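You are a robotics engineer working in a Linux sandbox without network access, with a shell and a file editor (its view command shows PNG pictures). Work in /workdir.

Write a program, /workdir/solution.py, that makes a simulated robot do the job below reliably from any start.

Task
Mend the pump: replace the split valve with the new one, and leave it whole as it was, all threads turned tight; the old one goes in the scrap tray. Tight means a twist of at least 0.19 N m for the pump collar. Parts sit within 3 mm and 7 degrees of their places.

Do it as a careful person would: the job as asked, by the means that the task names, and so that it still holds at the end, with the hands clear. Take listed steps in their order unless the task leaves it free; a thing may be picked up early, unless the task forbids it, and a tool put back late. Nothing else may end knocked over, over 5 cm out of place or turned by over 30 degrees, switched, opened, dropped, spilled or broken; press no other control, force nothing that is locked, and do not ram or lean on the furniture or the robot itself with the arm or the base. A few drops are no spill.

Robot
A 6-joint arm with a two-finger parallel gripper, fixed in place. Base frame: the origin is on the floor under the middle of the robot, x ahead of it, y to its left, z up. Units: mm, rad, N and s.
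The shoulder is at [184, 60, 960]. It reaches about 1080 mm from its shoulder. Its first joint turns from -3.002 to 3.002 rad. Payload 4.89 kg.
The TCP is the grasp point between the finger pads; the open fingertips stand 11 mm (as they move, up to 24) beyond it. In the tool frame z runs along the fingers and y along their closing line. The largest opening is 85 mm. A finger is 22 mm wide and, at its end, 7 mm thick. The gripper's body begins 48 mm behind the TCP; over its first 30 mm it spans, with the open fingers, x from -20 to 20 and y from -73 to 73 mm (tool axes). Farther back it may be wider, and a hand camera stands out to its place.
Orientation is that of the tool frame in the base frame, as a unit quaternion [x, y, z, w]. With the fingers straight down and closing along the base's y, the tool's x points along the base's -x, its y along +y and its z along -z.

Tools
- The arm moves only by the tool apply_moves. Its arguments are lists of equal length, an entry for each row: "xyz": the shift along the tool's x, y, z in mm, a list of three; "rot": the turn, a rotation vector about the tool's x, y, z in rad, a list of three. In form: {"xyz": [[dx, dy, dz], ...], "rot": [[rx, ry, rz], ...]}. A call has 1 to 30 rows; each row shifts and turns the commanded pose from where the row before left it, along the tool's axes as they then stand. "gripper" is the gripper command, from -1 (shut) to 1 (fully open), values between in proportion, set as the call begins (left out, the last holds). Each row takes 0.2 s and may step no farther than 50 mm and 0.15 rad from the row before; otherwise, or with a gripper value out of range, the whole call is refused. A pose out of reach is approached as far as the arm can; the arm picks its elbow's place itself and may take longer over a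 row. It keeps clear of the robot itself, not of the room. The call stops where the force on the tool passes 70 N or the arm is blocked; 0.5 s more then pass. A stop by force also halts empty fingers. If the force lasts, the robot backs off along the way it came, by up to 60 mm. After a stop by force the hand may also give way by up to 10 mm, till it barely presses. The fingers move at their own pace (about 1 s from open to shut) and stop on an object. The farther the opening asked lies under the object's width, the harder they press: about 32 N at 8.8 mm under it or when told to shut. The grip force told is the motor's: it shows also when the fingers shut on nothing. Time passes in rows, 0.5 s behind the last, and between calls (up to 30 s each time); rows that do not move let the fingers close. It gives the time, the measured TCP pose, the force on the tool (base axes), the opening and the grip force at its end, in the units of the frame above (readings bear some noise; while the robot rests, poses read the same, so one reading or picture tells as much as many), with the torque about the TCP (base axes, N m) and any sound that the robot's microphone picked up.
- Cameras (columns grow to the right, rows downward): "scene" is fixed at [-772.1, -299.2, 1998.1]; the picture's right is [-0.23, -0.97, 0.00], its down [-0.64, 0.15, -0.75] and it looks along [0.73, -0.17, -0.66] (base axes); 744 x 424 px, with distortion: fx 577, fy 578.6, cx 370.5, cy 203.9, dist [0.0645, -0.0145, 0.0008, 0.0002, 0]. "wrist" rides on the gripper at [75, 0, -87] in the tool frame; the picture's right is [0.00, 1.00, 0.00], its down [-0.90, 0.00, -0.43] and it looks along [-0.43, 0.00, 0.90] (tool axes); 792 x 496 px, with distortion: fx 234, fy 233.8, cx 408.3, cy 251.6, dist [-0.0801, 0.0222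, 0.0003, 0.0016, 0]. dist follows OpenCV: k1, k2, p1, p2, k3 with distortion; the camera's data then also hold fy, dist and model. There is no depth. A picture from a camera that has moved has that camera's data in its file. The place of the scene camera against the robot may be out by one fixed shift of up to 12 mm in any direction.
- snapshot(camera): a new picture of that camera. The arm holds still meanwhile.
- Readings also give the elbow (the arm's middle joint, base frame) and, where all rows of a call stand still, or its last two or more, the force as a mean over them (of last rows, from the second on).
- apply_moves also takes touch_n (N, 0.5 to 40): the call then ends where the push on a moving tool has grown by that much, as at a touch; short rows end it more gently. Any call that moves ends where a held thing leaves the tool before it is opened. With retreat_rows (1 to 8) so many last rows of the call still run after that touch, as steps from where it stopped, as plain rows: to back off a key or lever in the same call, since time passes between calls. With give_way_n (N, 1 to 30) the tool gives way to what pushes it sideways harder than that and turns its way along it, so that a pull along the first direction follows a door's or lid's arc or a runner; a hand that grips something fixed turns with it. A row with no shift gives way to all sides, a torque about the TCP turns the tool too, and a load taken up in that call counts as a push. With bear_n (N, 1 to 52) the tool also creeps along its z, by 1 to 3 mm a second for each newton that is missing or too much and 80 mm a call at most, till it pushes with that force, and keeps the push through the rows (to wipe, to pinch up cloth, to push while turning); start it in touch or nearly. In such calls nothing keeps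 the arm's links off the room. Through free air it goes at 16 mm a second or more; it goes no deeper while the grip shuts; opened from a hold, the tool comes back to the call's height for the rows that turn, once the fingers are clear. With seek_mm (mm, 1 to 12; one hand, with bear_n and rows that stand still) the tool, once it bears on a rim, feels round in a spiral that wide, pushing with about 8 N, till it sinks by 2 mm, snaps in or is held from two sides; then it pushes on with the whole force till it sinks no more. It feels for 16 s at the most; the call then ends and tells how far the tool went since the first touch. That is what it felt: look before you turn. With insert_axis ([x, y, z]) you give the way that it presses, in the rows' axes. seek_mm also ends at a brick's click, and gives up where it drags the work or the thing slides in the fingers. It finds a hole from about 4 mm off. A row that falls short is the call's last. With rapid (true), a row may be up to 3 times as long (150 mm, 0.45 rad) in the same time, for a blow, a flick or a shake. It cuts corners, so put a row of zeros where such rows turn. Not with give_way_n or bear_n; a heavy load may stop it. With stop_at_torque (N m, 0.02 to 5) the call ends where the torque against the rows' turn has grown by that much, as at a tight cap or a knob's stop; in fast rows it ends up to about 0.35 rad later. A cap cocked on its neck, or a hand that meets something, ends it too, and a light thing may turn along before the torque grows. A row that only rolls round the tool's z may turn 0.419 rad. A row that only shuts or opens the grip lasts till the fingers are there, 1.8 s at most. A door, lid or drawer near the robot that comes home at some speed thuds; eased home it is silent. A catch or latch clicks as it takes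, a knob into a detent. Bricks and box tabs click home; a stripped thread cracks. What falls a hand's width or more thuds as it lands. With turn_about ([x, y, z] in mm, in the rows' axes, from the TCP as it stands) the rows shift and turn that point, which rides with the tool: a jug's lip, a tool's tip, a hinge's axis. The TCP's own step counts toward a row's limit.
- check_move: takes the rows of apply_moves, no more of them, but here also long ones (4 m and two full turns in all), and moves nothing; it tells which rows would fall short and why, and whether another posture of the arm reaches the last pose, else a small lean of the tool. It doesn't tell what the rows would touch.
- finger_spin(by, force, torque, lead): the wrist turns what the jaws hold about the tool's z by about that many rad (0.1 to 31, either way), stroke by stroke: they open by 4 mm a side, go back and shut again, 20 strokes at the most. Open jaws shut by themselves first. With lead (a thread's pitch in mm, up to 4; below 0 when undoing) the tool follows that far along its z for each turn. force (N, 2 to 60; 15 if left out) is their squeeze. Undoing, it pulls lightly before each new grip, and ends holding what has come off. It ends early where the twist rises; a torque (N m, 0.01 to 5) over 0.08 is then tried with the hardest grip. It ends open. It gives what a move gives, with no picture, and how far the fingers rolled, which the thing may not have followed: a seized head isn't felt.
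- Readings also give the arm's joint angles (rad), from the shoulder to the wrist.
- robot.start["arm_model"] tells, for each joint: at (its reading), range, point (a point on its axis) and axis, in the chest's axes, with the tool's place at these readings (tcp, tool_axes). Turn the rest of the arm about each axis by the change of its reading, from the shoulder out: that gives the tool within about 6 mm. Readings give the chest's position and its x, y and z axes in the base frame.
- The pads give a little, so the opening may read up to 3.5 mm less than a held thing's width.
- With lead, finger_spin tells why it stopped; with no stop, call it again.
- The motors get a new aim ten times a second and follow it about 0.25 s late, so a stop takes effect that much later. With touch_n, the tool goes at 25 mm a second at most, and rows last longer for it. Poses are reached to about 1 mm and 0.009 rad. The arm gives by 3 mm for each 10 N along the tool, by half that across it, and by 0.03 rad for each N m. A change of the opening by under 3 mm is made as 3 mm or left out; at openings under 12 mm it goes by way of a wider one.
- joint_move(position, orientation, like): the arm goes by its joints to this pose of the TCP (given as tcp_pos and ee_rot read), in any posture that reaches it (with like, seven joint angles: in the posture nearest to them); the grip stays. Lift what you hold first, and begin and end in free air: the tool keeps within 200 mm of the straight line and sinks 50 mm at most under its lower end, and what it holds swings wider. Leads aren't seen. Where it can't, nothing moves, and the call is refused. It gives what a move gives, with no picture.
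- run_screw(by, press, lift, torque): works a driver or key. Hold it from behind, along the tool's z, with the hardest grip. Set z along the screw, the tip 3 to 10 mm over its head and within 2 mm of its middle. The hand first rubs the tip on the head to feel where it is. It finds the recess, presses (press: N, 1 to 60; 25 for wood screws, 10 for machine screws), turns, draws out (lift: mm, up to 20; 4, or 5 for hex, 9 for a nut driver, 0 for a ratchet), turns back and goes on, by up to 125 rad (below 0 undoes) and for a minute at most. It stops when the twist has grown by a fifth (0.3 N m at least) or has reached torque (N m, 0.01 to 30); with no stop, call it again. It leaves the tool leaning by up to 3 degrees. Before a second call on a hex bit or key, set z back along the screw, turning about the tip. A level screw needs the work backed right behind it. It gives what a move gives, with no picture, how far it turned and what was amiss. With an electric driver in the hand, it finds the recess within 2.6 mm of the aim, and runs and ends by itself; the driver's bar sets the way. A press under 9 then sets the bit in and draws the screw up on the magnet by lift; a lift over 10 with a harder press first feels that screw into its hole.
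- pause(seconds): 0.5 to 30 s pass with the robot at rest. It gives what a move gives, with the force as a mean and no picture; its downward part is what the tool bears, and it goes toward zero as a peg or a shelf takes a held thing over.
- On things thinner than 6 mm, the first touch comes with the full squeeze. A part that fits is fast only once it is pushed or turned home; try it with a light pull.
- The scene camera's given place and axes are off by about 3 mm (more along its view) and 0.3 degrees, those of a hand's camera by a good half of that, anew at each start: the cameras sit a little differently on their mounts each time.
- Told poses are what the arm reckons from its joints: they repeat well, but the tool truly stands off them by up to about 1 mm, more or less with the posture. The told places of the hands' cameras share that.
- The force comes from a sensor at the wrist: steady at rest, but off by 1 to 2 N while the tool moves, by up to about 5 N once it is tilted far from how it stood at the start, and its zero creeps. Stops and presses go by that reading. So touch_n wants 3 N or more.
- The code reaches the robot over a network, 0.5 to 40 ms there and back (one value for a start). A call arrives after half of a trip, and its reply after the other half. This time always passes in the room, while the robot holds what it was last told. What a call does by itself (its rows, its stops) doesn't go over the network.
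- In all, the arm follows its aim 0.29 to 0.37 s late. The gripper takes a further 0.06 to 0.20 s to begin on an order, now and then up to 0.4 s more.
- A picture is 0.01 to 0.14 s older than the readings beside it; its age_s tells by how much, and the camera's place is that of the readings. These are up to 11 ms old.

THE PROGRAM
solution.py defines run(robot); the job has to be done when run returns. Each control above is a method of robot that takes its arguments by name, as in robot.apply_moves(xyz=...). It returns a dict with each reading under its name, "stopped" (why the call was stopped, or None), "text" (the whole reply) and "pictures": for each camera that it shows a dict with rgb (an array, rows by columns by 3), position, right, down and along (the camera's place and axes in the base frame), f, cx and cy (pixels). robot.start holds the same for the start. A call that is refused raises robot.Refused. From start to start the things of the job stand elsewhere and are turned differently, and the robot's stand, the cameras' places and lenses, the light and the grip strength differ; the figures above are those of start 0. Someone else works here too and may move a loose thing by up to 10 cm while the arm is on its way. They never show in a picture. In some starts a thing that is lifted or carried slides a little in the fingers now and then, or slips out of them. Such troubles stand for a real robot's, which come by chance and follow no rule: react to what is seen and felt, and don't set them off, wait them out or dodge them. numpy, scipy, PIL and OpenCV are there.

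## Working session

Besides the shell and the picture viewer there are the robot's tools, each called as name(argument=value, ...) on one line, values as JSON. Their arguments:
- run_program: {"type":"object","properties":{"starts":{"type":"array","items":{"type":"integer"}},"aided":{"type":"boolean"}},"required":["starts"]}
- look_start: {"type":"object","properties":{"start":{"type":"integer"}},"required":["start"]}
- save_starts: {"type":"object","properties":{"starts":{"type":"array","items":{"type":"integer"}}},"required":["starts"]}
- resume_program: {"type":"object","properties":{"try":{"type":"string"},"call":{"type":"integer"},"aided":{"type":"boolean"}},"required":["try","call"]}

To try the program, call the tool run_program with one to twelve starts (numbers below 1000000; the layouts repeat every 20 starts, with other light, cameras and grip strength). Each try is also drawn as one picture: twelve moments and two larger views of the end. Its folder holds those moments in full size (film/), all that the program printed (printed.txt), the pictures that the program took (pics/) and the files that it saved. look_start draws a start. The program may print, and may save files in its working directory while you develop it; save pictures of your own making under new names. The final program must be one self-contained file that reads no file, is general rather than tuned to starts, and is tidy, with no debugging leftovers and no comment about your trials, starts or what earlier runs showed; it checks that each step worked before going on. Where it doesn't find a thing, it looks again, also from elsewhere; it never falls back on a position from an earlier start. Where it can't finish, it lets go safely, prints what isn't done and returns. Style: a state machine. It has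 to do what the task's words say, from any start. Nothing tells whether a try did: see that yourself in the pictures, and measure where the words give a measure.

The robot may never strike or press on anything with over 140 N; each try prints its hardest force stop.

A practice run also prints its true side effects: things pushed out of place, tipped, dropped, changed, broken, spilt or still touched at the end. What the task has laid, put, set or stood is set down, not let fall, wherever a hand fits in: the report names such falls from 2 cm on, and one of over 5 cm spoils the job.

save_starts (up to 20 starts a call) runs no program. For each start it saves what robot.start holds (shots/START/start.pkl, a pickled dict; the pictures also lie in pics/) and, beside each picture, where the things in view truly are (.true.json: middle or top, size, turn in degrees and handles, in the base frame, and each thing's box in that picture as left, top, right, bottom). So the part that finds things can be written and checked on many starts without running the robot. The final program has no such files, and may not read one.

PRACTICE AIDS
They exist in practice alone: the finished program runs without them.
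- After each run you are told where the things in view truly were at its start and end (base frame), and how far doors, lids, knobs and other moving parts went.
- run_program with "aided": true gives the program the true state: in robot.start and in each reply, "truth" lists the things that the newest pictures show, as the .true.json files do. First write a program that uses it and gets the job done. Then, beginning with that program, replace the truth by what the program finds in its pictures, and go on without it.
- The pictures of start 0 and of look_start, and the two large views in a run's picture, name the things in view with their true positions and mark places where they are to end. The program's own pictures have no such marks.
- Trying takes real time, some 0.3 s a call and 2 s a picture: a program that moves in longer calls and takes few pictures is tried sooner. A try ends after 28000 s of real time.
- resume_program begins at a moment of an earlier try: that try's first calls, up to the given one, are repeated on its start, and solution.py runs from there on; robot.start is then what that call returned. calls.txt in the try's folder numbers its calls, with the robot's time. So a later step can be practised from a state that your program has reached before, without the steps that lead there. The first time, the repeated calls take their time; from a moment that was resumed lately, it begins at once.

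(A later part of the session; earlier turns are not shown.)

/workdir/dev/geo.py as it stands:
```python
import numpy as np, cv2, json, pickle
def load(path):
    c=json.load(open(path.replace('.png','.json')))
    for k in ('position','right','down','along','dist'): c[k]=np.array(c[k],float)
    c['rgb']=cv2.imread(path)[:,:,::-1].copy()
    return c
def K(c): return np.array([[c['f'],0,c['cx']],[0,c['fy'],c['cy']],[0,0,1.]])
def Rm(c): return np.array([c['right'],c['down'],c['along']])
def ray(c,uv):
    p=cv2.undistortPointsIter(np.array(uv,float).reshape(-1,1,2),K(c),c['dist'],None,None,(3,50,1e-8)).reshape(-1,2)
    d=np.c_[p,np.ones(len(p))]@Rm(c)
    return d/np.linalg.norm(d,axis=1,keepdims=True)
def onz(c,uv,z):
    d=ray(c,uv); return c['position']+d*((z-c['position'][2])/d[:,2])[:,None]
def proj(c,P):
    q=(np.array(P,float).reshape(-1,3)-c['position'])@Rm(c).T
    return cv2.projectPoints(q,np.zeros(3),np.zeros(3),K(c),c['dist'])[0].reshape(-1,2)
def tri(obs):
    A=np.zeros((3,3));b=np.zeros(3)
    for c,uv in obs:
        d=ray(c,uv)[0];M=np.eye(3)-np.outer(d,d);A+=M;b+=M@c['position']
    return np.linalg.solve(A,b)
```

View /workdir/pics/a.png

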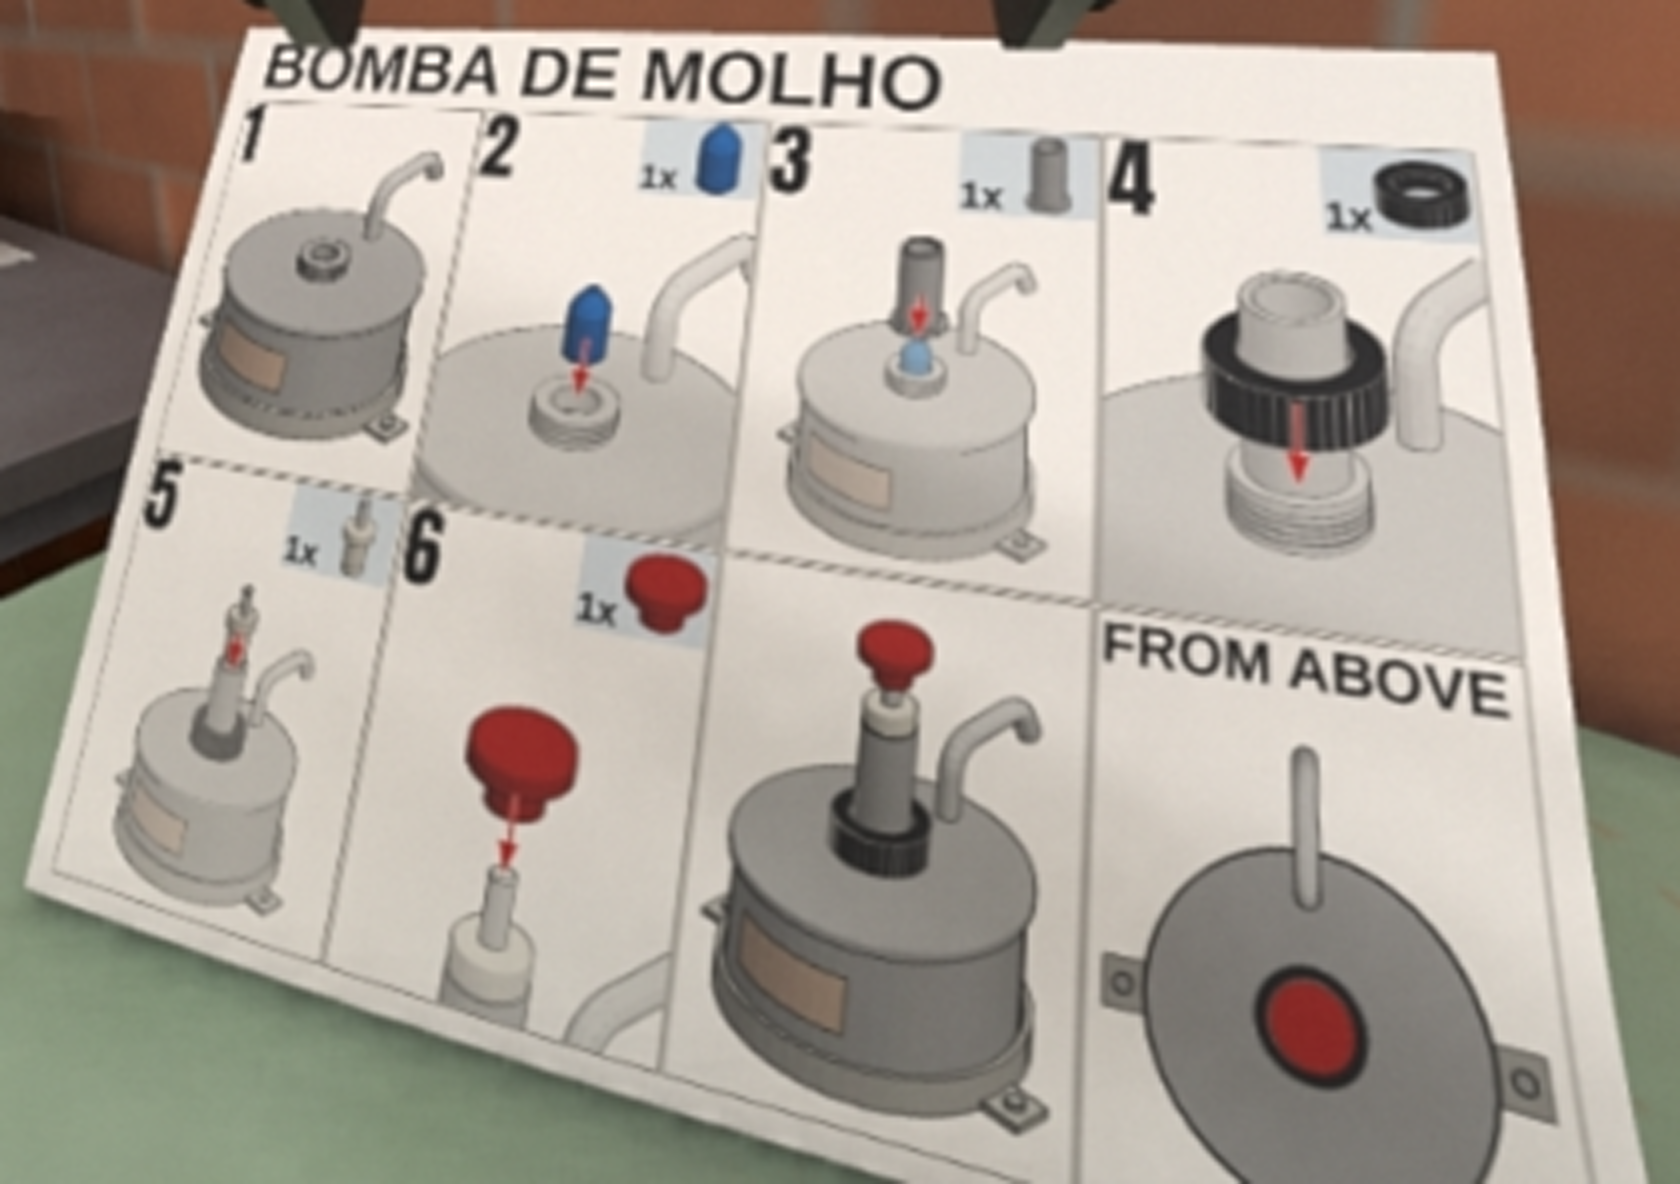

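```bash
cd /workdir; cat > dev/base.py <<'E'
import numpy as np, cv2, time
from scipy.spatial.transform import Rotation as Rot
def pose(r): return np.array(r['tcp_pos'],float), Rot.from_quat(r['ee_rot'])
def frame(z,x):
    z=np.array(z,float);z/=np.linalg.norm(z);x=np.array(x,float);x=x-z*(x@z);x/=np.linalg.norm(x)
    return Rot.from_matrix(np.c_[x,np.cross(z,x),z])
def down(a): return frame([0,0,-1],[np.cos(a),np.sin(a),0])
def G(w): return float(np.clip(w/42.5-1,-1,1))
class Arm:
    def __init__(s,robot):
        s.robot=robot; s.r=robot.start; s.p,s.R=pose(s.r); s.Rt=s.R
    def rows(s,p,R,step=40,rstep=0.14):
        p=np.array(p,float)
        rv=(s.R.inv()*R).as_rotvec()
        n=int(max(1,np.ceil(np.linalg.norm(p-s.p)/step),np.ceil(np.linalg.norm(rv)/rstep)))
        xyz=[];rot=[];Rc=s.R
        for i in range(n):
            xyz.append(Rc.inv().apply((p-s.p)/n).tolist());rot.append((rv/n).tolist());Rc=Rc*Rot.from_rotvec(rv/n)
        return xyz,rot
    def go(s,p,R=None,step=40,rstep=0.14,hold=1,**kw):
        R=s.Rt if R is None else R
        s.Rt=R
        xyz,rot=s.rows(p,R,step,rstep)
        xyz+=[[0,0,0]]*hold;rot+=[[0,0,0]]*hold
        for i in range(0,len(xyz),30):
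            s.r=s.robot.apply_moves(xyz=xyz[i:i+30],rot=rot[i:i+30],**kw)
            if s.r['stopped']: break
        s.p,s.R=pose(s.r)
        print('go',np.round(p,1),'err',np.round(s.p-p,1),np.round((R.inv()*s.R).as_rotvec(),3),'F',s.r['force'],'T',s.r['wrist_torque'],'op',s.r['opening'],s.r['finger_force'],s.r['stopped'],s.extra())
        return s.r
    def extra(s):
        skip=('clock','tcp_pos','ee_rot','force:','wrist_torque','opening','finger_force','joint angles','elbow','chest','joints allow','truth','pictures')
        return [l for l in s.r['text'].split('\n') if not l.startswith(skip)]
    def do(s,xyz,rot=None,**kw):
        return s.sync(s.robot.apply_moves(xyz=xyz,rot=rot or [[0,0,0]]*len(xyz),**kw),'do %s'%kw)
    def grip(s,w):
        return s.do([[0,0,0]],gripper=G(w))
    def sync(s,r,tag=''):
        s.r=r; s.p,s.R=pose(r); print(tag,'p',s.p,'j6',r['joint angles'][6],'F',s.r['force'],'T',s.r['wrist_torque'],'op',s.r['opening'],s.r['finger_force'],s.r['stopped'],s.extra())
        return r
    def snap(s,cam='wrist',show=True):
        r=s.robot.snapshot(camera=cam)
        s.truth={t['name']:t for t in r.get('truth',[])}
        if show: print('  snap',[(t['name'],t.get('centre',t.get('top')),t.get('tilt'),t['yaw']) for t in s.truth.values()])
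        return r['pictures'][cam]
E
cat > dev/e2.py <<'E'
def run(robot):
    a=Arm(robot)
    P=np.array([470,-495,0])
    for ang,zz,tilt,d in [(np.pi,900,0.0,190),(np.pi,880,0.5,180),(np.pi,880,0.95,170),(np.pi/2,880,0.5,180),(0.2,880,0.3,180)]:
        h=np.array([np.cos(ang),np.sin(ang),0]); z=-h*np.sin(tilt)-np.array([0,0,1])*np.cos(tilt)
        R=frame(z,h)
        cam=P+[0,0,zz]-z*d
        p=cam-R.apply([75,0,-87])
        a.go([a.p[0],a.p[1],1060],a.R)
        a.go([p[0],p[1],1060],R)
        a.go(p,R,hold=1); a.snap()
    a.go([a.p[0],a.p[1],1060],a.R)
    a.go([600,-356,1060],down(np.pi*0.75))
    a.go([620,-376,830]); a.snap()
    print(a.truth)
    a.go([620,-376,1000]); a.snap()
    print(a.truth)
    for w in (70,60,52,40,30,20,10,0):
        a.grip(w); a.snap(show=False)
E
cat dev/base.py dev/e2.py > solution.py
```

```text
(no output)
```

run_program(starts=[17], aided=true)

```text
start 17: the program ran to its end; ended at 43 s after 42 calls; force stops 0; side effects: none; picture: runs/004_start17/film.png
truly, at the start (base frame, mm): new valve middle [600.0, -356.0, 757.0], turned -101.0 degrees; pump barrel middle [470.0, -495.0, 869.0], turned 180.0 degrees; pump plunger middle [470.0, -495.0, 904.0], turned 180.0 degrees; pump collar middle [470.0, -495.0, 838.0], turned 180.0 degrees; plunger top middle [470.0, -495.0, 939.0], turned 180.0 degrees; spump scrap top [233.0, -459.0, 744.0], turned -156.0 degrees
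truly, at the end (base frame, mm): new valve middle [600.0, -356.0, 757.0], turned -101.0 degrees; pump barrel middle [470.0, -495.0, 869.0], turned 180.0 degrees; pump plunger middle [470.0, -495.0, 904.0], turned 180.0 degrees; pump collar middle [470.0, -495.0, 838.0], turned 180.0 degrees; plunger top middle [470.0, -495.0, 939.0], turned 180.0 degrees; spump scrap top [233.0, -459.0, 744.0], turned -156.0 degrees; plunger rest middle [740.0, -565.0, 754.0], turned 180.0 degrees; sauce pump leaflet middle [689.0, -771.0, 873.0], turned 179.0 degrees
lve': {'name': 'new valve', 'centre': [600.0, -356.0, 757.0], 'size': [20.0, 20.0, 34.0], 'yaw': -101.0, 'tilt': 0, 'foot_top_z': [740.0, 774.0]}, 'pump barrel': {'name': 'pump barrel', 'centre': [470.0, -495.0, 869.0], 'size': [39.0, 39.0, 64.0], 'yaw': 180.0, 'tilt': 0, 'foot_top_z': [837.0, 901.0]}, 'pump plunger': {'name': 'pump plunger', 'centre': [470.0, -495.0, 904.0], 'size': [29.0, 29.0, 66.0], 'yaw': 180.0, 'tilt': 0, 'foot_top_z': [871.0, 937.0]}, 'pump collar': {'name': 'pump collar', 'centre': [470.0, -495.0, 838.0], 'size': [52.0, 52.0, 19.0], 'yaw': 180.0, 'tilt': 0, 'foot_top_z': [828.0, 847.0]}, 'plunger top': {'name': 'plunger top', 'centre': [470.0, -495.0, 939.0], 'size': [40.0, 40.0, 24.0], 'yaw': 180.0, 'tilt': 0, 'foot_top_z': [927.0, 951.0]}, 'spump scrap': {'name': 'spump scrap', 'top': [233.0, -459.0, 744.0], 'size': [124.0, 94.0], 'yaw': -156.0}, 'plunger rest': {'name': 'plunger rest', 'centre': [740.0, -565.0, 754.0], 'size': [60.0, 60.0, 28.0], 'yaw': 180.0, 'tilt': 0, 'foot_top_z': [740.0, 768.0]}, 'sauce pump leaflet': {'name': 'sauce pump leaflet', 'centre': [689.0, -771.0, 873.0], 'size': [420.0, 193.0, 265.0], 'yaw': 179.0, 'tilt': 0, 'foot_top_z': [740.0, 1005.0]}}
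do {'gripper': 0.6470588235294117} p [ 619.8 -376.7 1000.2] j6 -0.005 F [0.3, 0.2, 0.0] T [-0.03, 0.03, 0.0] op 70.4 0.0 None ['mean force: [0.31, 0.21, 0.04]']
do {'gripper': 0.41176470588235303} p [ 619.8 -376.7 1000.2] j6 -0.005 F [0.4, 0.1, 0.1] T [-0.02, 0.04, 0.0] op 60.5 0.1 None ['mean force: [0.28, 0.21, 0.05]']
do {'gripper': 0.22352941176470598} p [ 619.8 -376.7 1000.2] j6 -0.005 F [0.2, 0.2, 0.1] T [-0.04, 0.02, -0.01] op 52.4 0.1 None ['mean force: [0.28, 0.19, 0.05]']
do {'gripper': -0.05882352941176472} p [ 619.8 -376.7 1000.2] j6 -0.005 F [0.2, 0.1, 0.1] T [-0.03, 0.02, 0.0] op 40.3 0.0 None ['mean force: [0.26, 0.22, 0.08]']
do {'gripper': -0.2941176470588235} p [ 619.8 -376.7 1000.2] j6 -0.005 F [0.2, 0.2, 0.1] T [-0.04, 0.02, 0.0] op 30.4 0.2 None ['mean force: [0.28, 0.2, 0.05]']
do {'gripper': -0.5294117647058824} p [ 619.8 -376.7 1000.2] j6 -0.005 F [0.4, 0.3, 0.0] T [-0.04, 0.05, 0.0] op 20.5 0.0 None ['mean force: [0.3, 0.18, 0.05]']
do {'gripper': -0.7647058823529411} p [ 619.8 -376.7 1000.2] j6 -0.005 F [0.4, 0.2, 0.0] T [-0.04, 0.04, 0.0] op 10.5 0.0 None ['mean force: [0.3, 0.18, 0.02]']
do {'gripper': -1.0} p [ 619.8 -376.7 1000.2] j6 -0.005 F [0.4, 0.2, 0.2] T [-0.03, 0.04, 0.0] op 0.0 32.3 None ['mean force: [0.33, 0.16, 0.04]']
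```

```bash
cd /workdir; cut -c1-150 runs/004_start17/printed.txt | grep -v snap | head -22; ls runs/004_start17/pics/*.png | xargs -n1 basename | tr '\n' ' '; cat > dev/mont.py <<'E'
import sys,cv2,glob,numpy as np
# mont.py run cols scale crop(x0,y0,x1,y1|-) idx...
run=glob.glob(f'/workdir/runs/{sys.argv[1]}*')[0];cols=int(sys.argv[2]);sc=float(sys.argv[3]);crop=sys.argv[4]
fs=[f for f in sorted(glob.glob(run+'/pics/*_wrist.png'))]
if len(sys.argv)>5: fs=[fs[int(i)] for i in sys.argv[5:]]
ims=[]
for f in fs:
    im=cv2.imread(f)
    if crop!='-':
        x0,y0,x1,y1=map(int,crop.split(','));im=im[y0:y1,x0:x1]
    im=cv2.resize(im,None,fx=sc,fy=sc,interpolation=cv2.INTER_CUBIC if sc>1 else cv2.INTER_AREA)
    cv2.putText(im,f.split('/')[-1][:3],(3,16),0,0.6,(0,255,255),2);ims.append(im)
while len(ims)%cols: ims.append(ims[0]*0)
cv2.imwrite('/workdir/pics/a.png',np.vstack([np.hstack(ims[i:i+cols]) for i in range(0,len(ims),cols)]))
E
python3 dev/mont.py 004 3 1.5 200,0,620,340 1 2 3 4 5 6
```

```text
go [ 469.1 -322.1 1060. ] err [ 0.2 -0.3  0.1] [0. 0. 0.] F [0.4, -0.5, 0.4] T [0.06, 0.04, 0.01] op 85.2 0.0 None []
go [ 545. -495. 1060.] err [-0.1  0.1  0.6] [ 0.     0.    -0.002] F [0.5, 0.1, 0.4] T [-0.03, 0.08, 0.0] op 85.2 0.0 None []
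go [ 545. -495. 1003.] err [ 0.  -0.5  0. ] [ 0.002 -0.    -0.002] F [0.5, 0.3, 0.5] T [-0.05, 0.06, 0.01] op 85.2 0.1 None []
go [ 545.  -495.5 1060. ] err [ 0.2  0.2 -0.3] [-0.002 -0.     0.   ] F [0.1, -0.3, -0.2] T [0.03, 0.0, -0.01] op 85.2 0.0 None []
go [ 491.2 -495.  1060. ] err [-0.7  0.4  0.7] [ 0.005 -0.001  0.005] F [-0.1, -0.5, 1.0] T [0.03, 0.01, 0.06] op 85.2 0.1 None []
go [ 491.2 -495.   997.6] err [ 0.5  0.3 -0.5] [-0.001 -0.001 -0.004] F [-0.7, -0.4, 1.2] T [0.02, -0.05, 0.07] op 85.2 0.1 None []
go [ 491.7 -494.7 1060. ] err [-0.2  0.1 -0.1] [-0.     0.002  0.   ] F [-0.6, 0.0, 0.8] T [-0.03, -0.07, 0.04] op 85.2 0.0 None []
go [ 446.1 -495.  1060. ] err [-0.2  0.   0.3] [-0.001 -0.001  0.003] F [-1.2, -0.8, 2.1] T [0.04, 0.06, 0.14] op 85.2 0.0 None []
go [ 446.1 -495.   989.3] err [ 0.5 -0.5 -0.5] [-0.001  0.     0.003] F [-1.6, -0.6, 2.5] T [0.0, 0.08, 0.14] op 85.2 0.1 None []
go [ 446.6 -495.5 1060. ] err [0.1 0.2 0.3] [0. 0. 0.] F [-1.6, -1.0, 2.0] T [0.04, 0.01, 0.16] op 85.2 0.0 None []
go [ 470.  -516.2 1060. ] err [-0.1  0.5  0.7] [-0.    -0.003 -0.001] F [-0.7, 0.1, 1.4] T [0.05, -0.09, 0.02] op 85.2 0.0 None []
go [ 470.  -516.2  997.6] err [ 0.2 -0.6 -1. ] [-0.    -0.003 -0.001] F [-0.4, -0.5, 1.8] T [0.13, -0.04, 0.02] op 85.2 0.0 None []
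go [ 470.2 -516.8 1060. ] err [ 0.2 -0.1  0.7] [0. 0. 0.] F [-0.3, -0.3, 0.9] T [0.06, -0.05, 0.01] op 85.2 0.0 None []
go [ 426.7 -503.8 1060. ] err [-0.7 -0.  -0.5] [0.002 0.004 0.003] F [1.4, -0.2, 0.3] T [0.03, 0.19, -0.04] op 85.2 0.1 None []
go [ 426.7 -503.8  991. ] err [ 0.2  0.5 -0.3] [0.002 0.002 0.003] F [0.8, 0.1, 0.3] T [-0.01, 0.11, 0.0] op 85.2 0.1 None []
go [ 426.9 -503.3 1060. ] err [-0.2 -0.3  0.6] [-0.     0.002  0.   ] F [0.4, -0.1, -0.2] T [0.01, 0.07, -0.03] op 85.2 0.1 None []
go [ 600 -356 1060] err [ 0.1  0.6 -1.9] [ 0.001  0.002 -0.008] F [-0.4, 0.1, -0.2] T [-0.03, -0.08, 0.0] op 85.2 0.0 None []
go [ 620 -376  830] err [-1.2  0.1  0.5] [0.004 0.    0.   ] F [0.4, -0.4, 1.0] T [0.02, 0.05, 0.0] op 85.2 0.1 None []
{'new valve': {'name': 'new valve', 'centre': [600.0, -356.0, 757.0], 'size': [20.0, 20.0, 34.0], 'yaw': -101.0, 'tilt': 0, 'foot_top_z': [740.0, 774.
go [ 620 -376 1000] err [-0.2 -0.6  0.3] [0.002 0.004 0.002] F [0.2, 0.0, 0.2] T [0.0, 0.01, -0.01] op 85.2 0.1 None []
{'new valve': {'name': 'new valve', 'centre': [600.0, -356.0, 757.0], 'size': [20.0, 20.0, 34.0], 'yaw': -101.0, 'tilt': 0, 'foot_top_z': [740.0, 774.
do {'gripper': 0.6470588235294117} p [ 619.8 -376.7 1000.2] j6 -0.005 F [0.3, 0.2, 0.0] T [-0.03, 0.03, 0.0] op 70.4 0.0 None ['mean force: [0.31, 0.2
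000_scene.png 000_wrist.png 004_wrist.png 009_wrist.png 014_wrist.png 019_wrist.png 024_wrist.png 029_wrist.png 031_wrist.png 034_wrist.png 036_wrist.png 038_wrist.png 040_wrist.png 042_wrist.png 045_wrist.png 047_wrist.png 049_wrist.png 
```

View /workdir/pics/a.png

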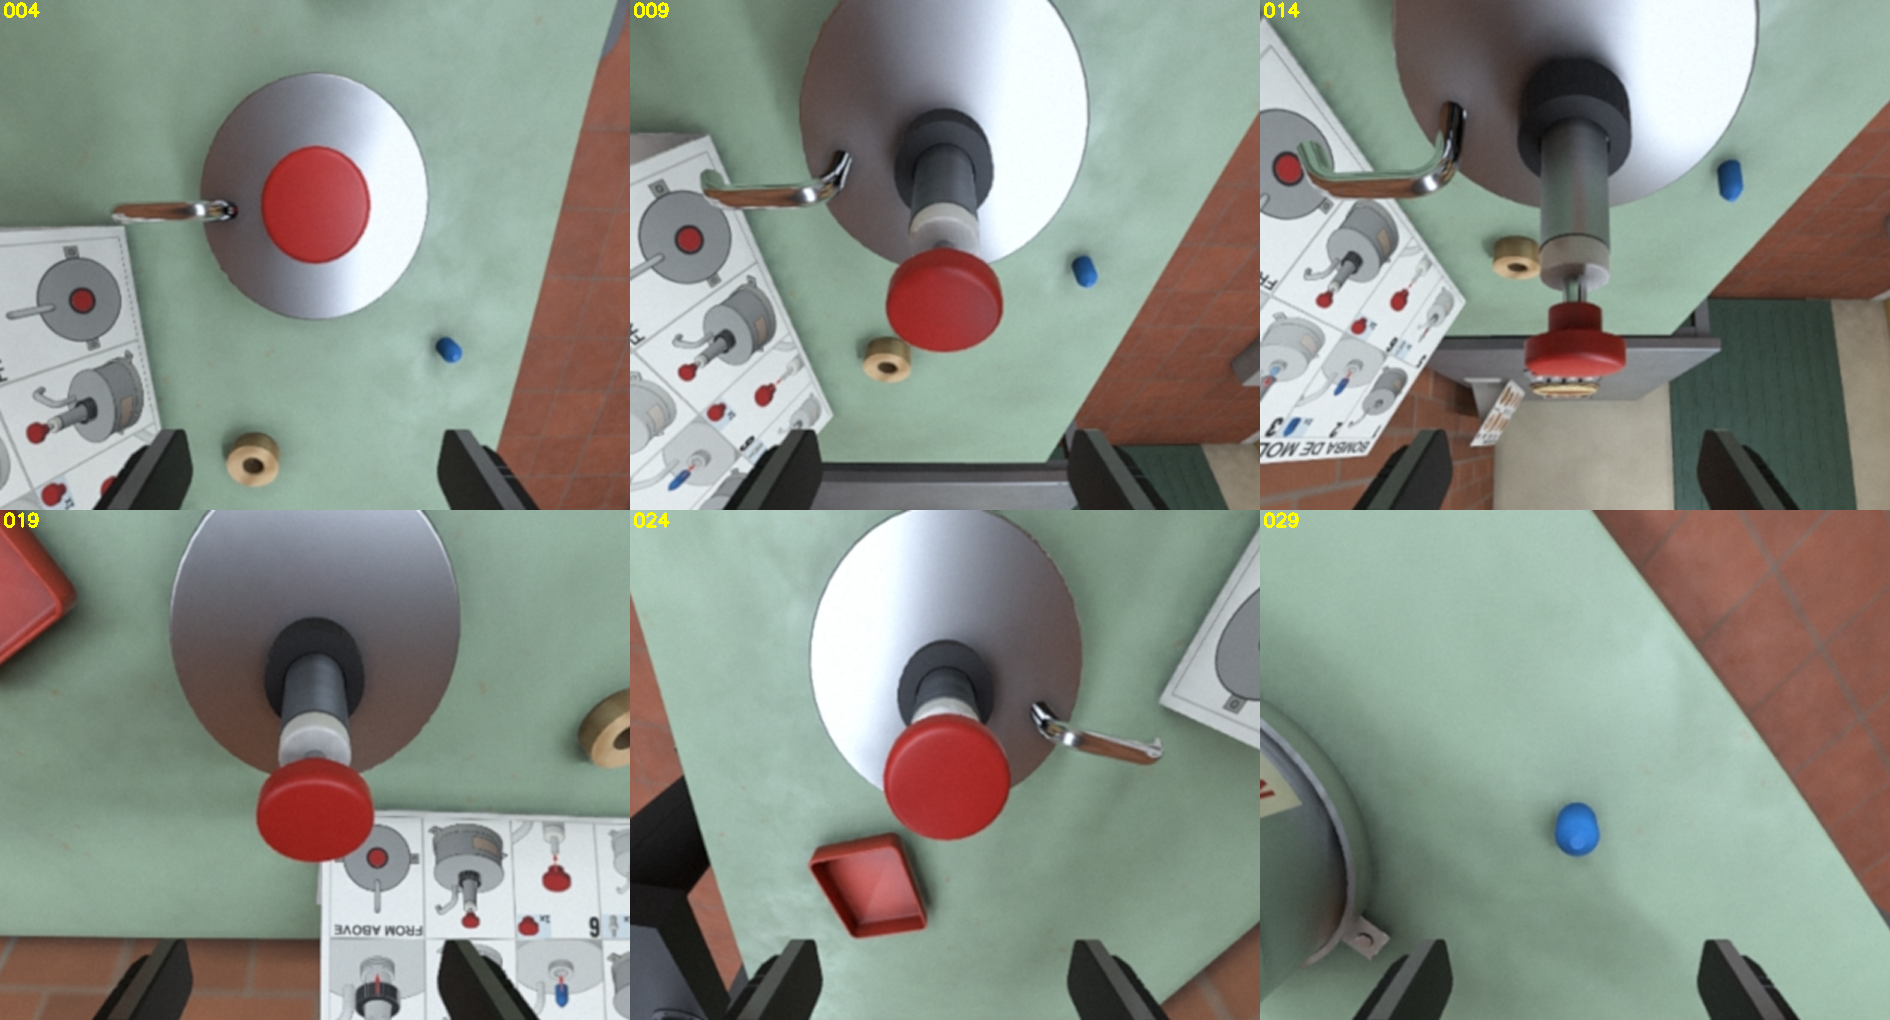

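```bash
cd /workdir/dev; cat > side.py <<'E'
from geo import *
import sys
def side(c,P,z0,z1,w=130,sc=5):
    # rectified onto the vertical plane through P facing the camera
    d=np.array([P[0],P[1],0])-c['position']*[1,1,0];d/=np.linalg.norm(d);e=np.array([d[1],-d[0],0])
    u,z=np.meshgrid(np.arange(-w,w,1/sc),np.arange(z1,z0,-1/sc))
    X=np.array([P[0],P[1],0])+u[...,None]*e+z[...,None]*np.array([0,0,1.])
    m=proj(c,X).reshape(*u.shape,2).astype(np.float32)
    im=cv2.remap(c['rgb'],m[...,0],m[...,1],cv2.INTER_CUBIC)[:,:,::-1].copy()
    for zz in range(int(z0)//10*10+10,int(z1),10):
        y=int((z1-zz)*sc);cv2.line(im,(0,y),(12,y),(0,255,255),1);cv2.putText(im,str(zz),(14,y+4),0,0.4,(0,255,255),1)
        for uu in range(-w//10*10+10,w,10): cv2.circle(im,(int((uu+w)*sc),y),1,(0,255,255) if uu else (255,0,255),-1)
    return im
if __name__=='__main__':
    c=load('../runs/004_start17/pics/014_wrist.png')
    cv2.imwrite('../pics/b.png',side(c,(470,-495),790,970))
E
python3 side.py; python3 mont.py 004 4 0.6 - 7 8 9 10 11 12 13 15
```

```text
(no output)
```

View /workdir/pics/b.png

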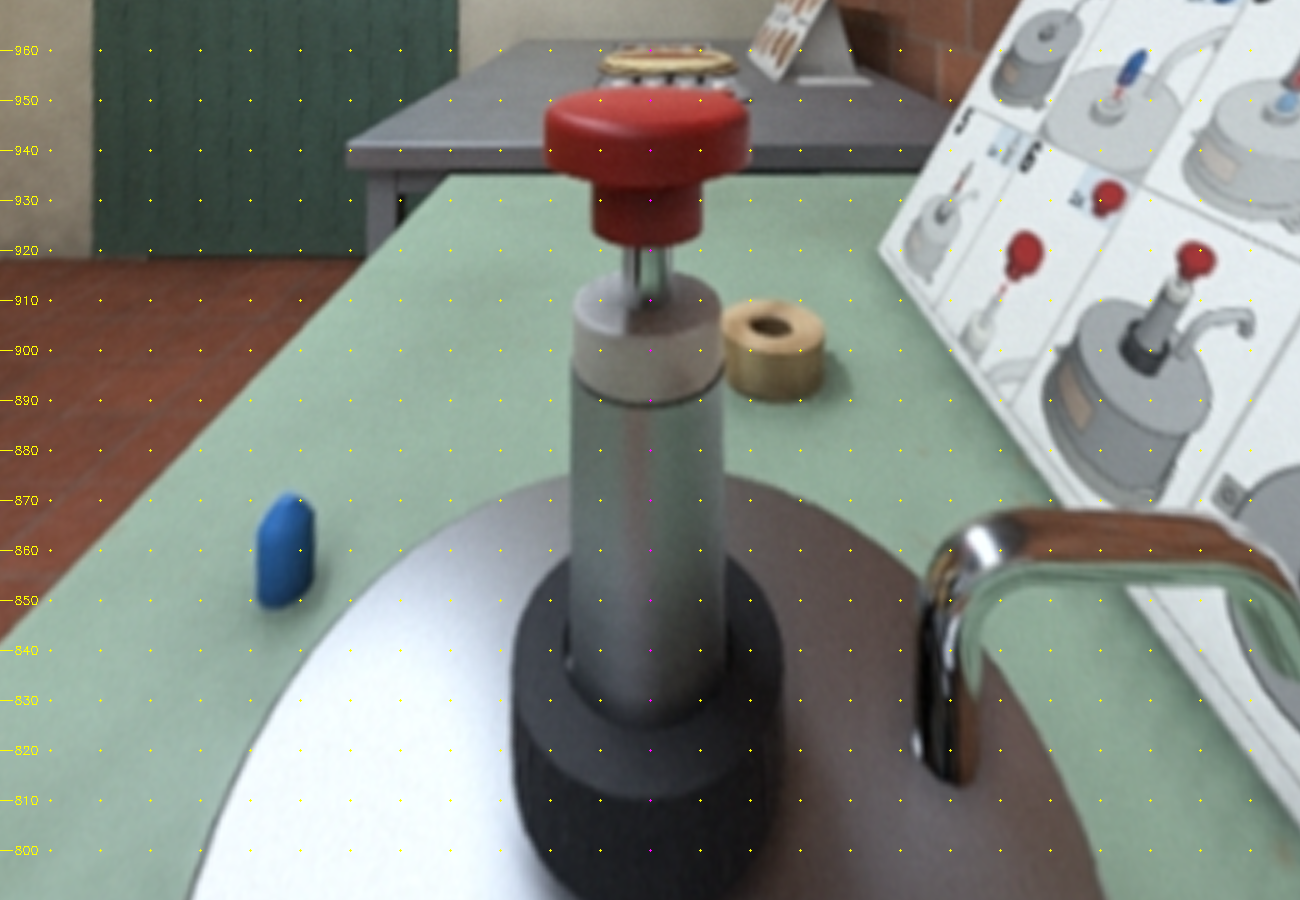

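View /workdir/pics/a.png

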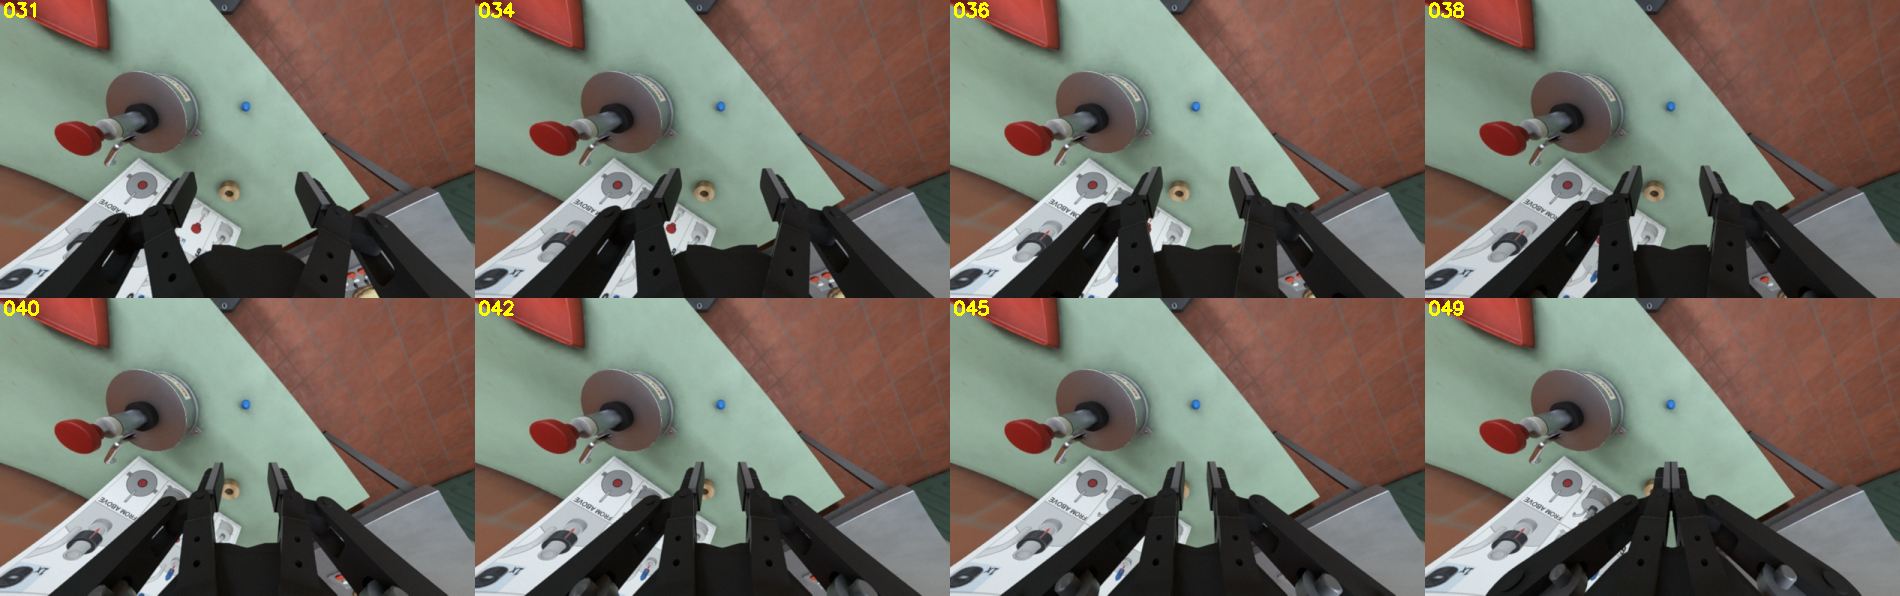

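```bash
cd /workdir; cat > dev/e3.py <<'E'
def run(robot):
    a=Arm(robot)
    P=np.array([470,-495,0.]);Z=np.array([0,0,1.])
    a.go(P+1050*Z,down(np.pi),gripper=G(60))
    a.go(P+953*Z,step=20); a.snap()
    a.grip(0); a.snap()
    for dz in (2,4,6,10,20,35,60):
        a.go(P+(953+dz)*Z,step=2,hold=3); a.snap()
    Q=np.array([740,-565,0.])
    a.go(Q+1013*Z); a.snap()
    a.go(Q+875*Z); a.snap()
    a.go(Q+800*Z,step=4,touch_n=5); a.snap()
    a.grip(60); a.snap()
    a.go(Q+1000*Z); a.snap()
    a.go(P+1000*Z,gripper=G(62)); a.snap()
    a.go(P+875*Z); a.snap()
    a.go(P+850*Z,step=2,touch_n=4); a.snap()
    a.go(P+875*Z);a.grip(53)
    a.go(P+850*Z,step=2,touch_n=4); a.snap()
    a.go(P+875*Z);a.grip(62)
E
cat dev/base.py dev/e3.py > solution.py
```

```text
(no output)
```

run_program(starts=[17], aided=true)

```text
start 17: the program ran to its end; ended at 48 s after 41 calls; force stops 0; side effects: none; picture: runs/005_start17/film.png
truly, at the start (base frame, mm): new valve middle [600.0, -356.0, 757.0], turned -101.0 degrees; pump barrel middle [470.0, -495.0, 869.0], turned 180.0 degrees; pump plunger middle [470.0, -495.0, 904.0], turned 180.0 degrees; pump collar middle [470.0, -495.0, 838.0], turned 180.0 degrees; plunger top middle [470.0, -495.0, 939.0], turned 180.0 degrees; spump scrap top [233.0, -459.0, 744.0], turned -156.0 degrees
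truly, at the end (base frame, mm): new valve middle [600.0, -356.0, 757.0], turned -101.0 degrees; pump barrel middle [470.0, -495.0, 869.0], turned 180.0 degrees; pump plunger middle [740.0, -564.0, 777.0], turned -180.0 degrees; pump collar middle [470.0, -495.0, 838.0], turned 180.0 degrees; plunger top middle [740.0, -564.0, 812.0], turned -180.0 degrees; spump scrap top [233.0, -459.0, 744.0], turned -156.0 degrees; scrap tray middle [233.0, -459.0, 755.0], turned -156.0 degrees; plunger rest middle [740.0, -565.0, 754.0], turned -180.0 degrees; sauce pump leaflet middle [689.0, -771.0, 873.0], turned 179.0 degrees
 -156.0), ('plunger rest', [740.0, -565.0, 754.0], 0, -180.0), ('sauce pump leaflet', [689.0, -771.0, 873.0], 0, 179.0)]
go [ 470. -495.  850.] err [0.  0.3 3.1] [0.    0.    0.002] F [0.4, 0.2, 1.4] T [-0.02, 0.06, 0.02] op 63.2 0.1 stopped in row 14: the force on the tool changed by as much as was asked; the commanded pose now lies on the row's line, as far along as the tool got ["stopped in row 14: the force on the tool changed by as much as was asked; the commanded pose now lies on the row's line, as far along as the tool got"]
  snap [('new valve', [600.0, -356.0, 757.0], 0, -101.0), ('pump barrel', [470.0, -495.0, 869.0], 0, 180.0), ('pump plunger', [740.0, -564.0, 777.0], 0, -180.0), ('pump collar', [470.0, -495.0, 838.0], 0, 180.0), ('plunger top', [740.0, -564.0, 812.0], 0, -180.0), ('spump scrap', [233.0, -459.0, 744.0], None, -156.0), ('scrap tray', [233.0, -459.0, 755.0], 0, -156.0), ('plunger rest', [740.0, -565.0, 754.0], 0, -180.0), ('sauce pump leaflet', [689.0, -771.0, 873.0], 0, 179.0)]
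go [ 470. -495.  875.] err [-0.1  0.7 -0.1] [0.    0.002 0.002] F [0.4, -0.5, -0.4] T [0.06, 0.05, 0.0] op 63.2 0.0 None []
do {'gripper': 0.24705882352941178} p [ 469.9 -494.3  874.9] j6 -1.086 F [0.4, -0.4, -0.3] T [0.04, 0.06, 0.0] op 53.3 0.0 None ['mean force: [0.37, -0.22, -0.27]']
go [ 470. -495.  850.] err [ 0.1 -0.9  2.9] [0.    0.    0.002] F [0.5, 0.6, 0.8] T [0.0, 0.06, -0.01] op 53.3 0.2 stopped in row 14: the force on the tool changed by as much as was asked; the commanded pose now lies on the row's line, as far along as the tool got ["stopped in row 14: the force on the tool changed by as much as was asked; the commanded pose now lies on the row's line, as far along as the tool got"]
  snap [('new valve', [600.0, -356.0, 757.0], 0, -101.0), ('pump barrel', [470.0, -495.0, 869.0], 0, 180.0), ('pump plunger', [740.0, -564.0, 777.0], 0, -180.0), ('pump collar', [470.0, -495.0, 838.0], 0, -180.0), ('plunger top', [740.0, -564.0, 812.0], 0, -180.0), ('spump scrap', [233.0, -459.0, 744.0], None, -156.0), ('scrap tray', [233.0, -459.0, 755.0], 0, -156.0), ('plunger rest', [740.0, -565.0, 754.0], 0, -180.0), ('sauce pump leaflet', [689.0, -771.0, 873.0], 0, 179.0)]
go [ 470. -495.  875.] err [-0.5  0.2  0.4] [0.    0.002 0.002] F [0.3, -0.1, -0.1] T [0.0, 0.05, 0.0] op 53.3 0.1 None []
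do {'gripper': 0.45882352941176463} p [ 469.5 -494.8  875.4] j6 -1.087 F [0.2, -0.1, -0.1] T [0.0, 0.03, -0.01] op 62.3 0.2 None ['mean force: [0.29, -0.06, -0.03]']
```

```bash
cd /workdir; sed -e "s/('spump scrap[^)]*)//; s/('scrap tray[^)]*)//; s/('sauce[^)]*)//; s/('new valve[^)]*)//; s/\.0\b//g" runs/005*/printed.txt | cut -c1-260
```

```text
go [ 470. -495. 1050.] err [-0.5 -0.4  0.2] [ 0.  0. -0.] F [0.5, 0.6, 0.2] T [-0.09, 0.07, 0.01] op 60.5 0 None []
go [ 470. -495.  953.] err [ 0.6  0.1 -0.1] [ 0.     0.    -0.002] F [0.2, 0.1, 0.7] T [-0.02, 0.03, 0.01] op 60.5 0 None []
  snap [, ('pump barrel', [470, -495, 869], 0, 180), ('pump plunger', [470, -495, 904], 0, 180), ('pump collar', [470, -495, 838], 0, 180), ('plunger top', [470, -495, 939], 0, 180), , , ('plunger rest', [740, -565, 754], 0, 180), ]
do {'gripper': -1} p [ 470.6 -494.9  953.2] j6 -1.089 F [0.4, 0, 0.9] T [-0.01, 0.05, 0.01] op 39.7 40 None ['mean force: [0.32, -0.02, 0.83]']
  snap [, ('pump barrel', [470, -495, 869], 0, 180), ('pump plunger', [470, -495, 904], 0, -180), ('pump collar', [470, -495, 838], 0, 180), ('plunger top', [470, -495, 939], 0, -180), , , ('plunger rest', [740, -565, 754], 0, 180), ]
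go [ 470. -495.  955.] err [0.4 0.4 0.1] [ 0.     0.    -0.002] F [0.2, -0.4, 0] T [0.05, 0.03, 0] op 39.7 40.6 None ['mean force: [0.28, -0.27, -0.02]']
  snap [, ('pump barrel', [470, -495, 869], 0, 180), ('pump plunger', [470, -495, 906], 0, -180), ('pump collar', [470, -495, 838], 0, 180), ('plunger top', [470, -495, 941], 0, -180), , , ('plunger rest', [740, -565, 754], 0, 180), ]
go [ 470. -495.  957.] err [-0.2 -0.3 -0.1] [-0.    -0.002  0.008] F [0.6, 0, -0.4] T [0, -0.03, 0.01] op 39.7 40.9 None ['mean force: [0.53, -0.1, -0.6]']
  snap [, ('pump barrel', [470, -495, 869], 0, 180), ('pump plunger', [469, -495, 908], 0, 180), ('pump collar', [470, -495, 838], 0, 180), ('plunger top', [469, -495, 943], 0, 180), , , ('plunger rest', [740, -565, 754], 0, 180), ]
go [ 470. -495.  959.] err [-0.2  0.   0. ] [-0.    -0.002 -0.002] F [0.5, -0.3, -0.3] T [0.04, 0.05, -0.01] op 39.7 40.9 None ['mean force: [0.49, -0.36, -0.44]']
  snap [, ('pump barrel', [470, -495, 869], 0, 180), ('pump plunger', [469, -495, 910], 0, -180), ('pump collar', [470, -495, 838], 0, 180), ('plunger top', [469, -495, 945], 0, -180), , , ('plunger rest', [740, -565, 754], 0, 180), ]
go [ 470. -495.  963.] err [-0.4  0.   0.1] [-0.    -0.002 -0.002] F [0.4, 0, -0.8] T [0, 0.05, -0.01] op 39.7 40.1 None ['mean force: [0.31, -0.01, -0.63]']
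  snap [, ('pump barrel', [470, -495, 869], 0, 180), ('pump plunger', [469, -495, 914], 0, -180), ('pump collar', [470, -495, 838], 0, 180), ('plunger top', [469, -495, 949], 0, -180), , , ('plunger rest', [740, -565, 754], 0, 180), ]
go [ 470. -495.  973.] err [ 0.6  0.2 -0.6] [ 0.004  0.006 -0.002] F [0.4, -0.1, -0.8] T [0.02, 0.05, -0.01] op 39.7 40.5 None ['mean force: [0.32, -0.37, -0.75]']
  snap [, ('pump barrel', [470, -495, 869], 0, 180), ('pump plunger', [470, -495, 923], 0, -180), ('pump collar', [470, -495, 838], 0, 180), ('plunger top', [470, -495, 958], 0, -180), , , ('plunger rest', [740, -565, 754], 0, 180), ]
go [ 470. -495.  988.] err [-0.1  0.2 -0.2] [-0.    -0.002 -0.002] F [0.8, -0.7, -0.8] T [0.1, 0.11, -0.01] op 39.7 40.3 None ['mean force: [0.76, -0.55, -0.6]']
  snap [, ('pump barrel', [470, -495, 869], 0, 180), ('pump plunger', [469, -495, 938], 0, -180), ('pump collar', [470, -495, 838], 0, 180), ('plunger top', [469, -495, 973], 0, -180), , , ('plunger rest', [740, -565, 754], 0, 180), ]
go [ 470. -495. 1013.] err [-0.1  0.3 -0.5] [-0.004  0.     0.006] F [0.3, -0.4, -0.6] T [0.05, 0.02, -0.01] op 39.7 40.3 None ['mean force: [0.28, -0.24, -0.54]']
  snap [, ('pump barrel', [470, -495, 869], 0, 180), ('pump plunger', [469, -495, 963], 0, 180), ('pump collar', [470, -495, 838], 0, 180), ('plunger top', [469, -495, 998], 0, 180), ('split valve', [470, -495, 842], 0, 180), , , ('plunger rest', [740, -565, 7
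go [ 740. -565. 1013.] err [-10.7   3.9  -1.7] [ 0.006 -0.    -0.004] F [-0.2, -0.1, -0.2] T [0.02, -0.04, 0.01] op 39.7 40.1 None ['out of reach, approached as far as the arm can: row 7 (row 7: joint 3 at its end (1 is at the shoulder); short by 11 mm and 0 r
  snap [, ('pump barrel', [470, -495, 869], 0, 180), ('pump plunger', [729, -561, 962], 0, -180), ('pump collar', [470, -495, 838], 0, 180), ('plunger top', [729, -561, 997], 0, -180), , ('plunger rest', [740, -565, 754], 0, 180), ]
go [ 740. -565.  875.] err [0.1 0.6 0.8] [-0.004  0.     0.006] F [0.2, -0.1, 0.5] T [0, 0.02, 0.01] op 39.7 40.5 None []
  snap [, ('pump barrel', [470, -495, 869], 0, 180), ('pump plunger', [739, -564, 827], 0, 180), ('pump collar', [470, -495, 838], 0, 180), ('plunger top', [739, -564, 862], 0, 180), , ('plunger rest', [740, -565, 754], 0, 180), ]
go [ 740. -565.  800.] err [ 0.3  0.5 26.6] [-0.004  0.    -0.004] F [0.9, -0.2, 1.3] T [0, 0.1, 0.02] op 39.7 40.2 stopped in row 15: the force on the tool changed by as much as was asked; the commanded pose now lies on the row's line, as far along as the too
  snap [, ('pump barrel', [470, -495, 869], 0, 180), ('pump plunger', [740, -565, 777], 0, -180), ('pump collar', [470, -495, 838], 0, 180), ('plunger top', [740, -565, 812], 0, -180), , ('plunger rest', [740, -565, 754], 0, -180), ]
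do {'gripper': 0.41176470588235303} p [ 740.3 -564.5  826.6] j6 -0.85 F [0.8, -0.2, 0.8] T [0.02, 0.1, 0.01] op 60.5 0 None ['mean force: [0.77, -0.18, 0.81]']
  snap [, ('pump barrel', [470, -495, 869], 0, 180), ('pump plunger', [740, -564, 777], 0, -180), ('pump collar', [470, -495, 838], 0, 180), ('plunger top', [740, -564, 812], 0, -180), , ('plunger rest', [740, -565, 754], 0, -180), ]
go [ 740. -565. 1000.] err [-1.3  1.5 -8.2] [ 0.006 -0.006  0.004] F [0.4, 0.1, 0.1] T [-0.01, 0.03, 0.01] op 60.5 0 None ['out of reach, approached as far as the arm can: row 5 (row 5: joint 3 at its end (1 is at the shoulder); short by 8 mm and 0 rad)']
  snap [, ('pump barrel', [470, -495, 869], 0, 180), ('pump plunger', [740, -564, 777], 0, -180), ('pump collar', [470, -495, 838], 0, 180), ('plunger top', [740, -564, 812], 0, -180), , ('plunger rest', [740, -565, 754], 0, -180), ]
go [ 470. -495. 1000.] err [-0.5 -0.7  0. ] [ 0.002 -0.     0.002] F [1.1, -0.3, 0.2] T [0.04, 0.15, 0] op 63.2 0.1 None []
  snap [, ('pump barrel', [470, -495, 869], 0, 180), ('pump plunger', [740, -564, 777], 0, -180), ('pump collar', [470, -495, 838], 0, 180), ('plunger top', [740, -564, 812], 0, -180), ('split valve', [470, -495, 842], 0, 180), , , ('plunger rest', [740, -565,
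go [ 470. -495.  875.] err [ 0.  -0.2  0.1] [ 0.     0.002 -0.006] F [0.4, 0.1, 0.3] T [-0.03, 0.04, 0] op 63.2 0 None []
  snap [, ('pump barrel', [470, -495, 869], 0, 180), ('pump plunger', [740, -564, 777], 0, -180), ('pump collar', [470, -495, 838], 0, 180), ('plunger top', [740, -564, 812], 0, -180), , , ('plunger rest', [740, -565, 754], 0, -180), ]
go [ 470. -495.  850.] err [0.  0.3 3.1] [0.    0.    0.002] F [0.4, 0.2, 1.4] T [-0.02, 0.06, 0.02] op 63.2 0.1 stopped in row 14: the force on the tool changed by as much as was asked; the commanded pose now lies on the row's line, as far along as the tool g
  snap [, ('pump barrel', [470, -495, 869], 0, 180), ('pump plunger', [740, -564, 777], 0, -180), ('pump collar', [470, -495, 838], 0, 180), ('plunger top', [740, -564, 812], 0, -180), , , ('plunger rest', [740, -565, 754], 0, -180), ]
go [ 470. -495.  875.] err [-0.1  0.7 -0.1] [0.    0.002 0.002] F [0.4, -0.5, -0.4] T [0.06, 0.05, 0] op 63.2 0 None []
do {'gripper': 0.24705882352941178} p [ 469.9 -494.3  874.9] j6 -1.086 F [0.4, -0.4, -0.3] T [0.04, 0.06, 0] op 53.3 0 None ['mean force: [0.37, -0.22, -0.27]']
go [ 470. -495.  850.] err [ 0.1 -0.9  2.9] [0.    0.    0.002] F [0.5, 0.6, 0.8] T [0, 0.06, -0.01] op 53.3 0.2 stopped in row 14: the force on the tool changed by as much as was asked; the commanded pose now lies on the row's line, as far along as the tool g
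  snap [, ('pump barrel', [470, -495, 869], 0, 180), ('pump plunger', [740, -564, 777], 0, -180), ('pump collar', [470, -495, 838], 0, -180), ('plunger top', [740, -564, 812], 0, -180), , , ('plunger rest', [740, -565, 754], 0, -180), ]
go [ 470. -495.  875.] err [-0.5  0.2  0.4] [0.    0.002 0.002] F [0.3, -0.1, -0.1] T [0, 0.05, 0] op 53.3 0.1 None []
do {'gripper': 0.45882352941176463} p [ 469.5 -494.8  875.4] j6 -1.087 F [0.2, -0.1, -0.1] T [0, 0.03, -0.01] op 62.3 0.2 None ['mean force: [0.29, -0.06, -0.03]']
```

```bash
cd /workdir; python3 - <<'E'
s=open('dev/base.py').read()
s=s.replace("""print('go',np.round(p,1),'err',np.round(s.p-p,1),np.round((R.inv()*s.R).as_rotvec(),3),'F',s.r['force'],'T',s.r['wrist_torque'],'op',s.r['opening'],s.r['finger_force'],s.r['stopped'],s.extra())""","""s.log('go')""")
s=s.replace("""print(tag,'p',s.p,'j6',r['joint angles'][6],'F',s.r['force'],'T',s.r['wrist_torque'],'op',s.r['opening'],s.r['finger_force'],s.r['stopped'],s.extra())""","s.log(tag)")
s=s.replace("""'do %s'%kw""","'do'")
s=s.replace("""    def extra(s):""","""    def log(s,tag):
        r=s.r;print(tag,*s.p,'j6',r['joint angles'][6],'F',*r['force'],'T',*r['wrist_torque'],'op',r['opening'],r['finger_force'],*[l.replace('the force on the tool changed by as much as was asked; the commanded pose now lies on the row\\'s line, as far along as the tool got','touch') for l in s.extra() if not l.startswith('mean')])
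    def extra(s):""")
s=s.replace("""if show: print('  snap',[(t['name'],t.get('centre',t.get('top')),t.get('tilt'),t['yaw']) for t in s.truth.values()])""","""if show:
            s.seen=getattr(s,'seen',{})
            now={t['name']:(tuple(int(v) for v in t.get('centre',t.get('top'))),t.get('tilt'),int(t['yaw'])%360) for t in s.truth.values()}
            print('  snap',*[f'{k} {v}' for k,v in now.items() if s.seen.get(k)!=v]);s.seen.update(now)""")
open('dev/base.py','w').write(s)
E
cat > dev/e4.py <<'E'
def run(robot):
    a=Arm(robot)
    P=np.array([470,-495,0.]);Z=np.array([0,0,1.])
    a.go(P+856*Z,down(np.pi),step=10); a.snap()
    a.grip(0); a.snap()
    for i in range(4):
        a.sync(robot.finger_spin(by=-6.3,force=30,lead=-2),'spin'); a.snap()
        if a.r['opening']<54: break
    a.go(a.p+5*Z,step=2);a.snap()
E
cat dev/base.py dev/e4.py > solution.py
```

```text
(no output)
```

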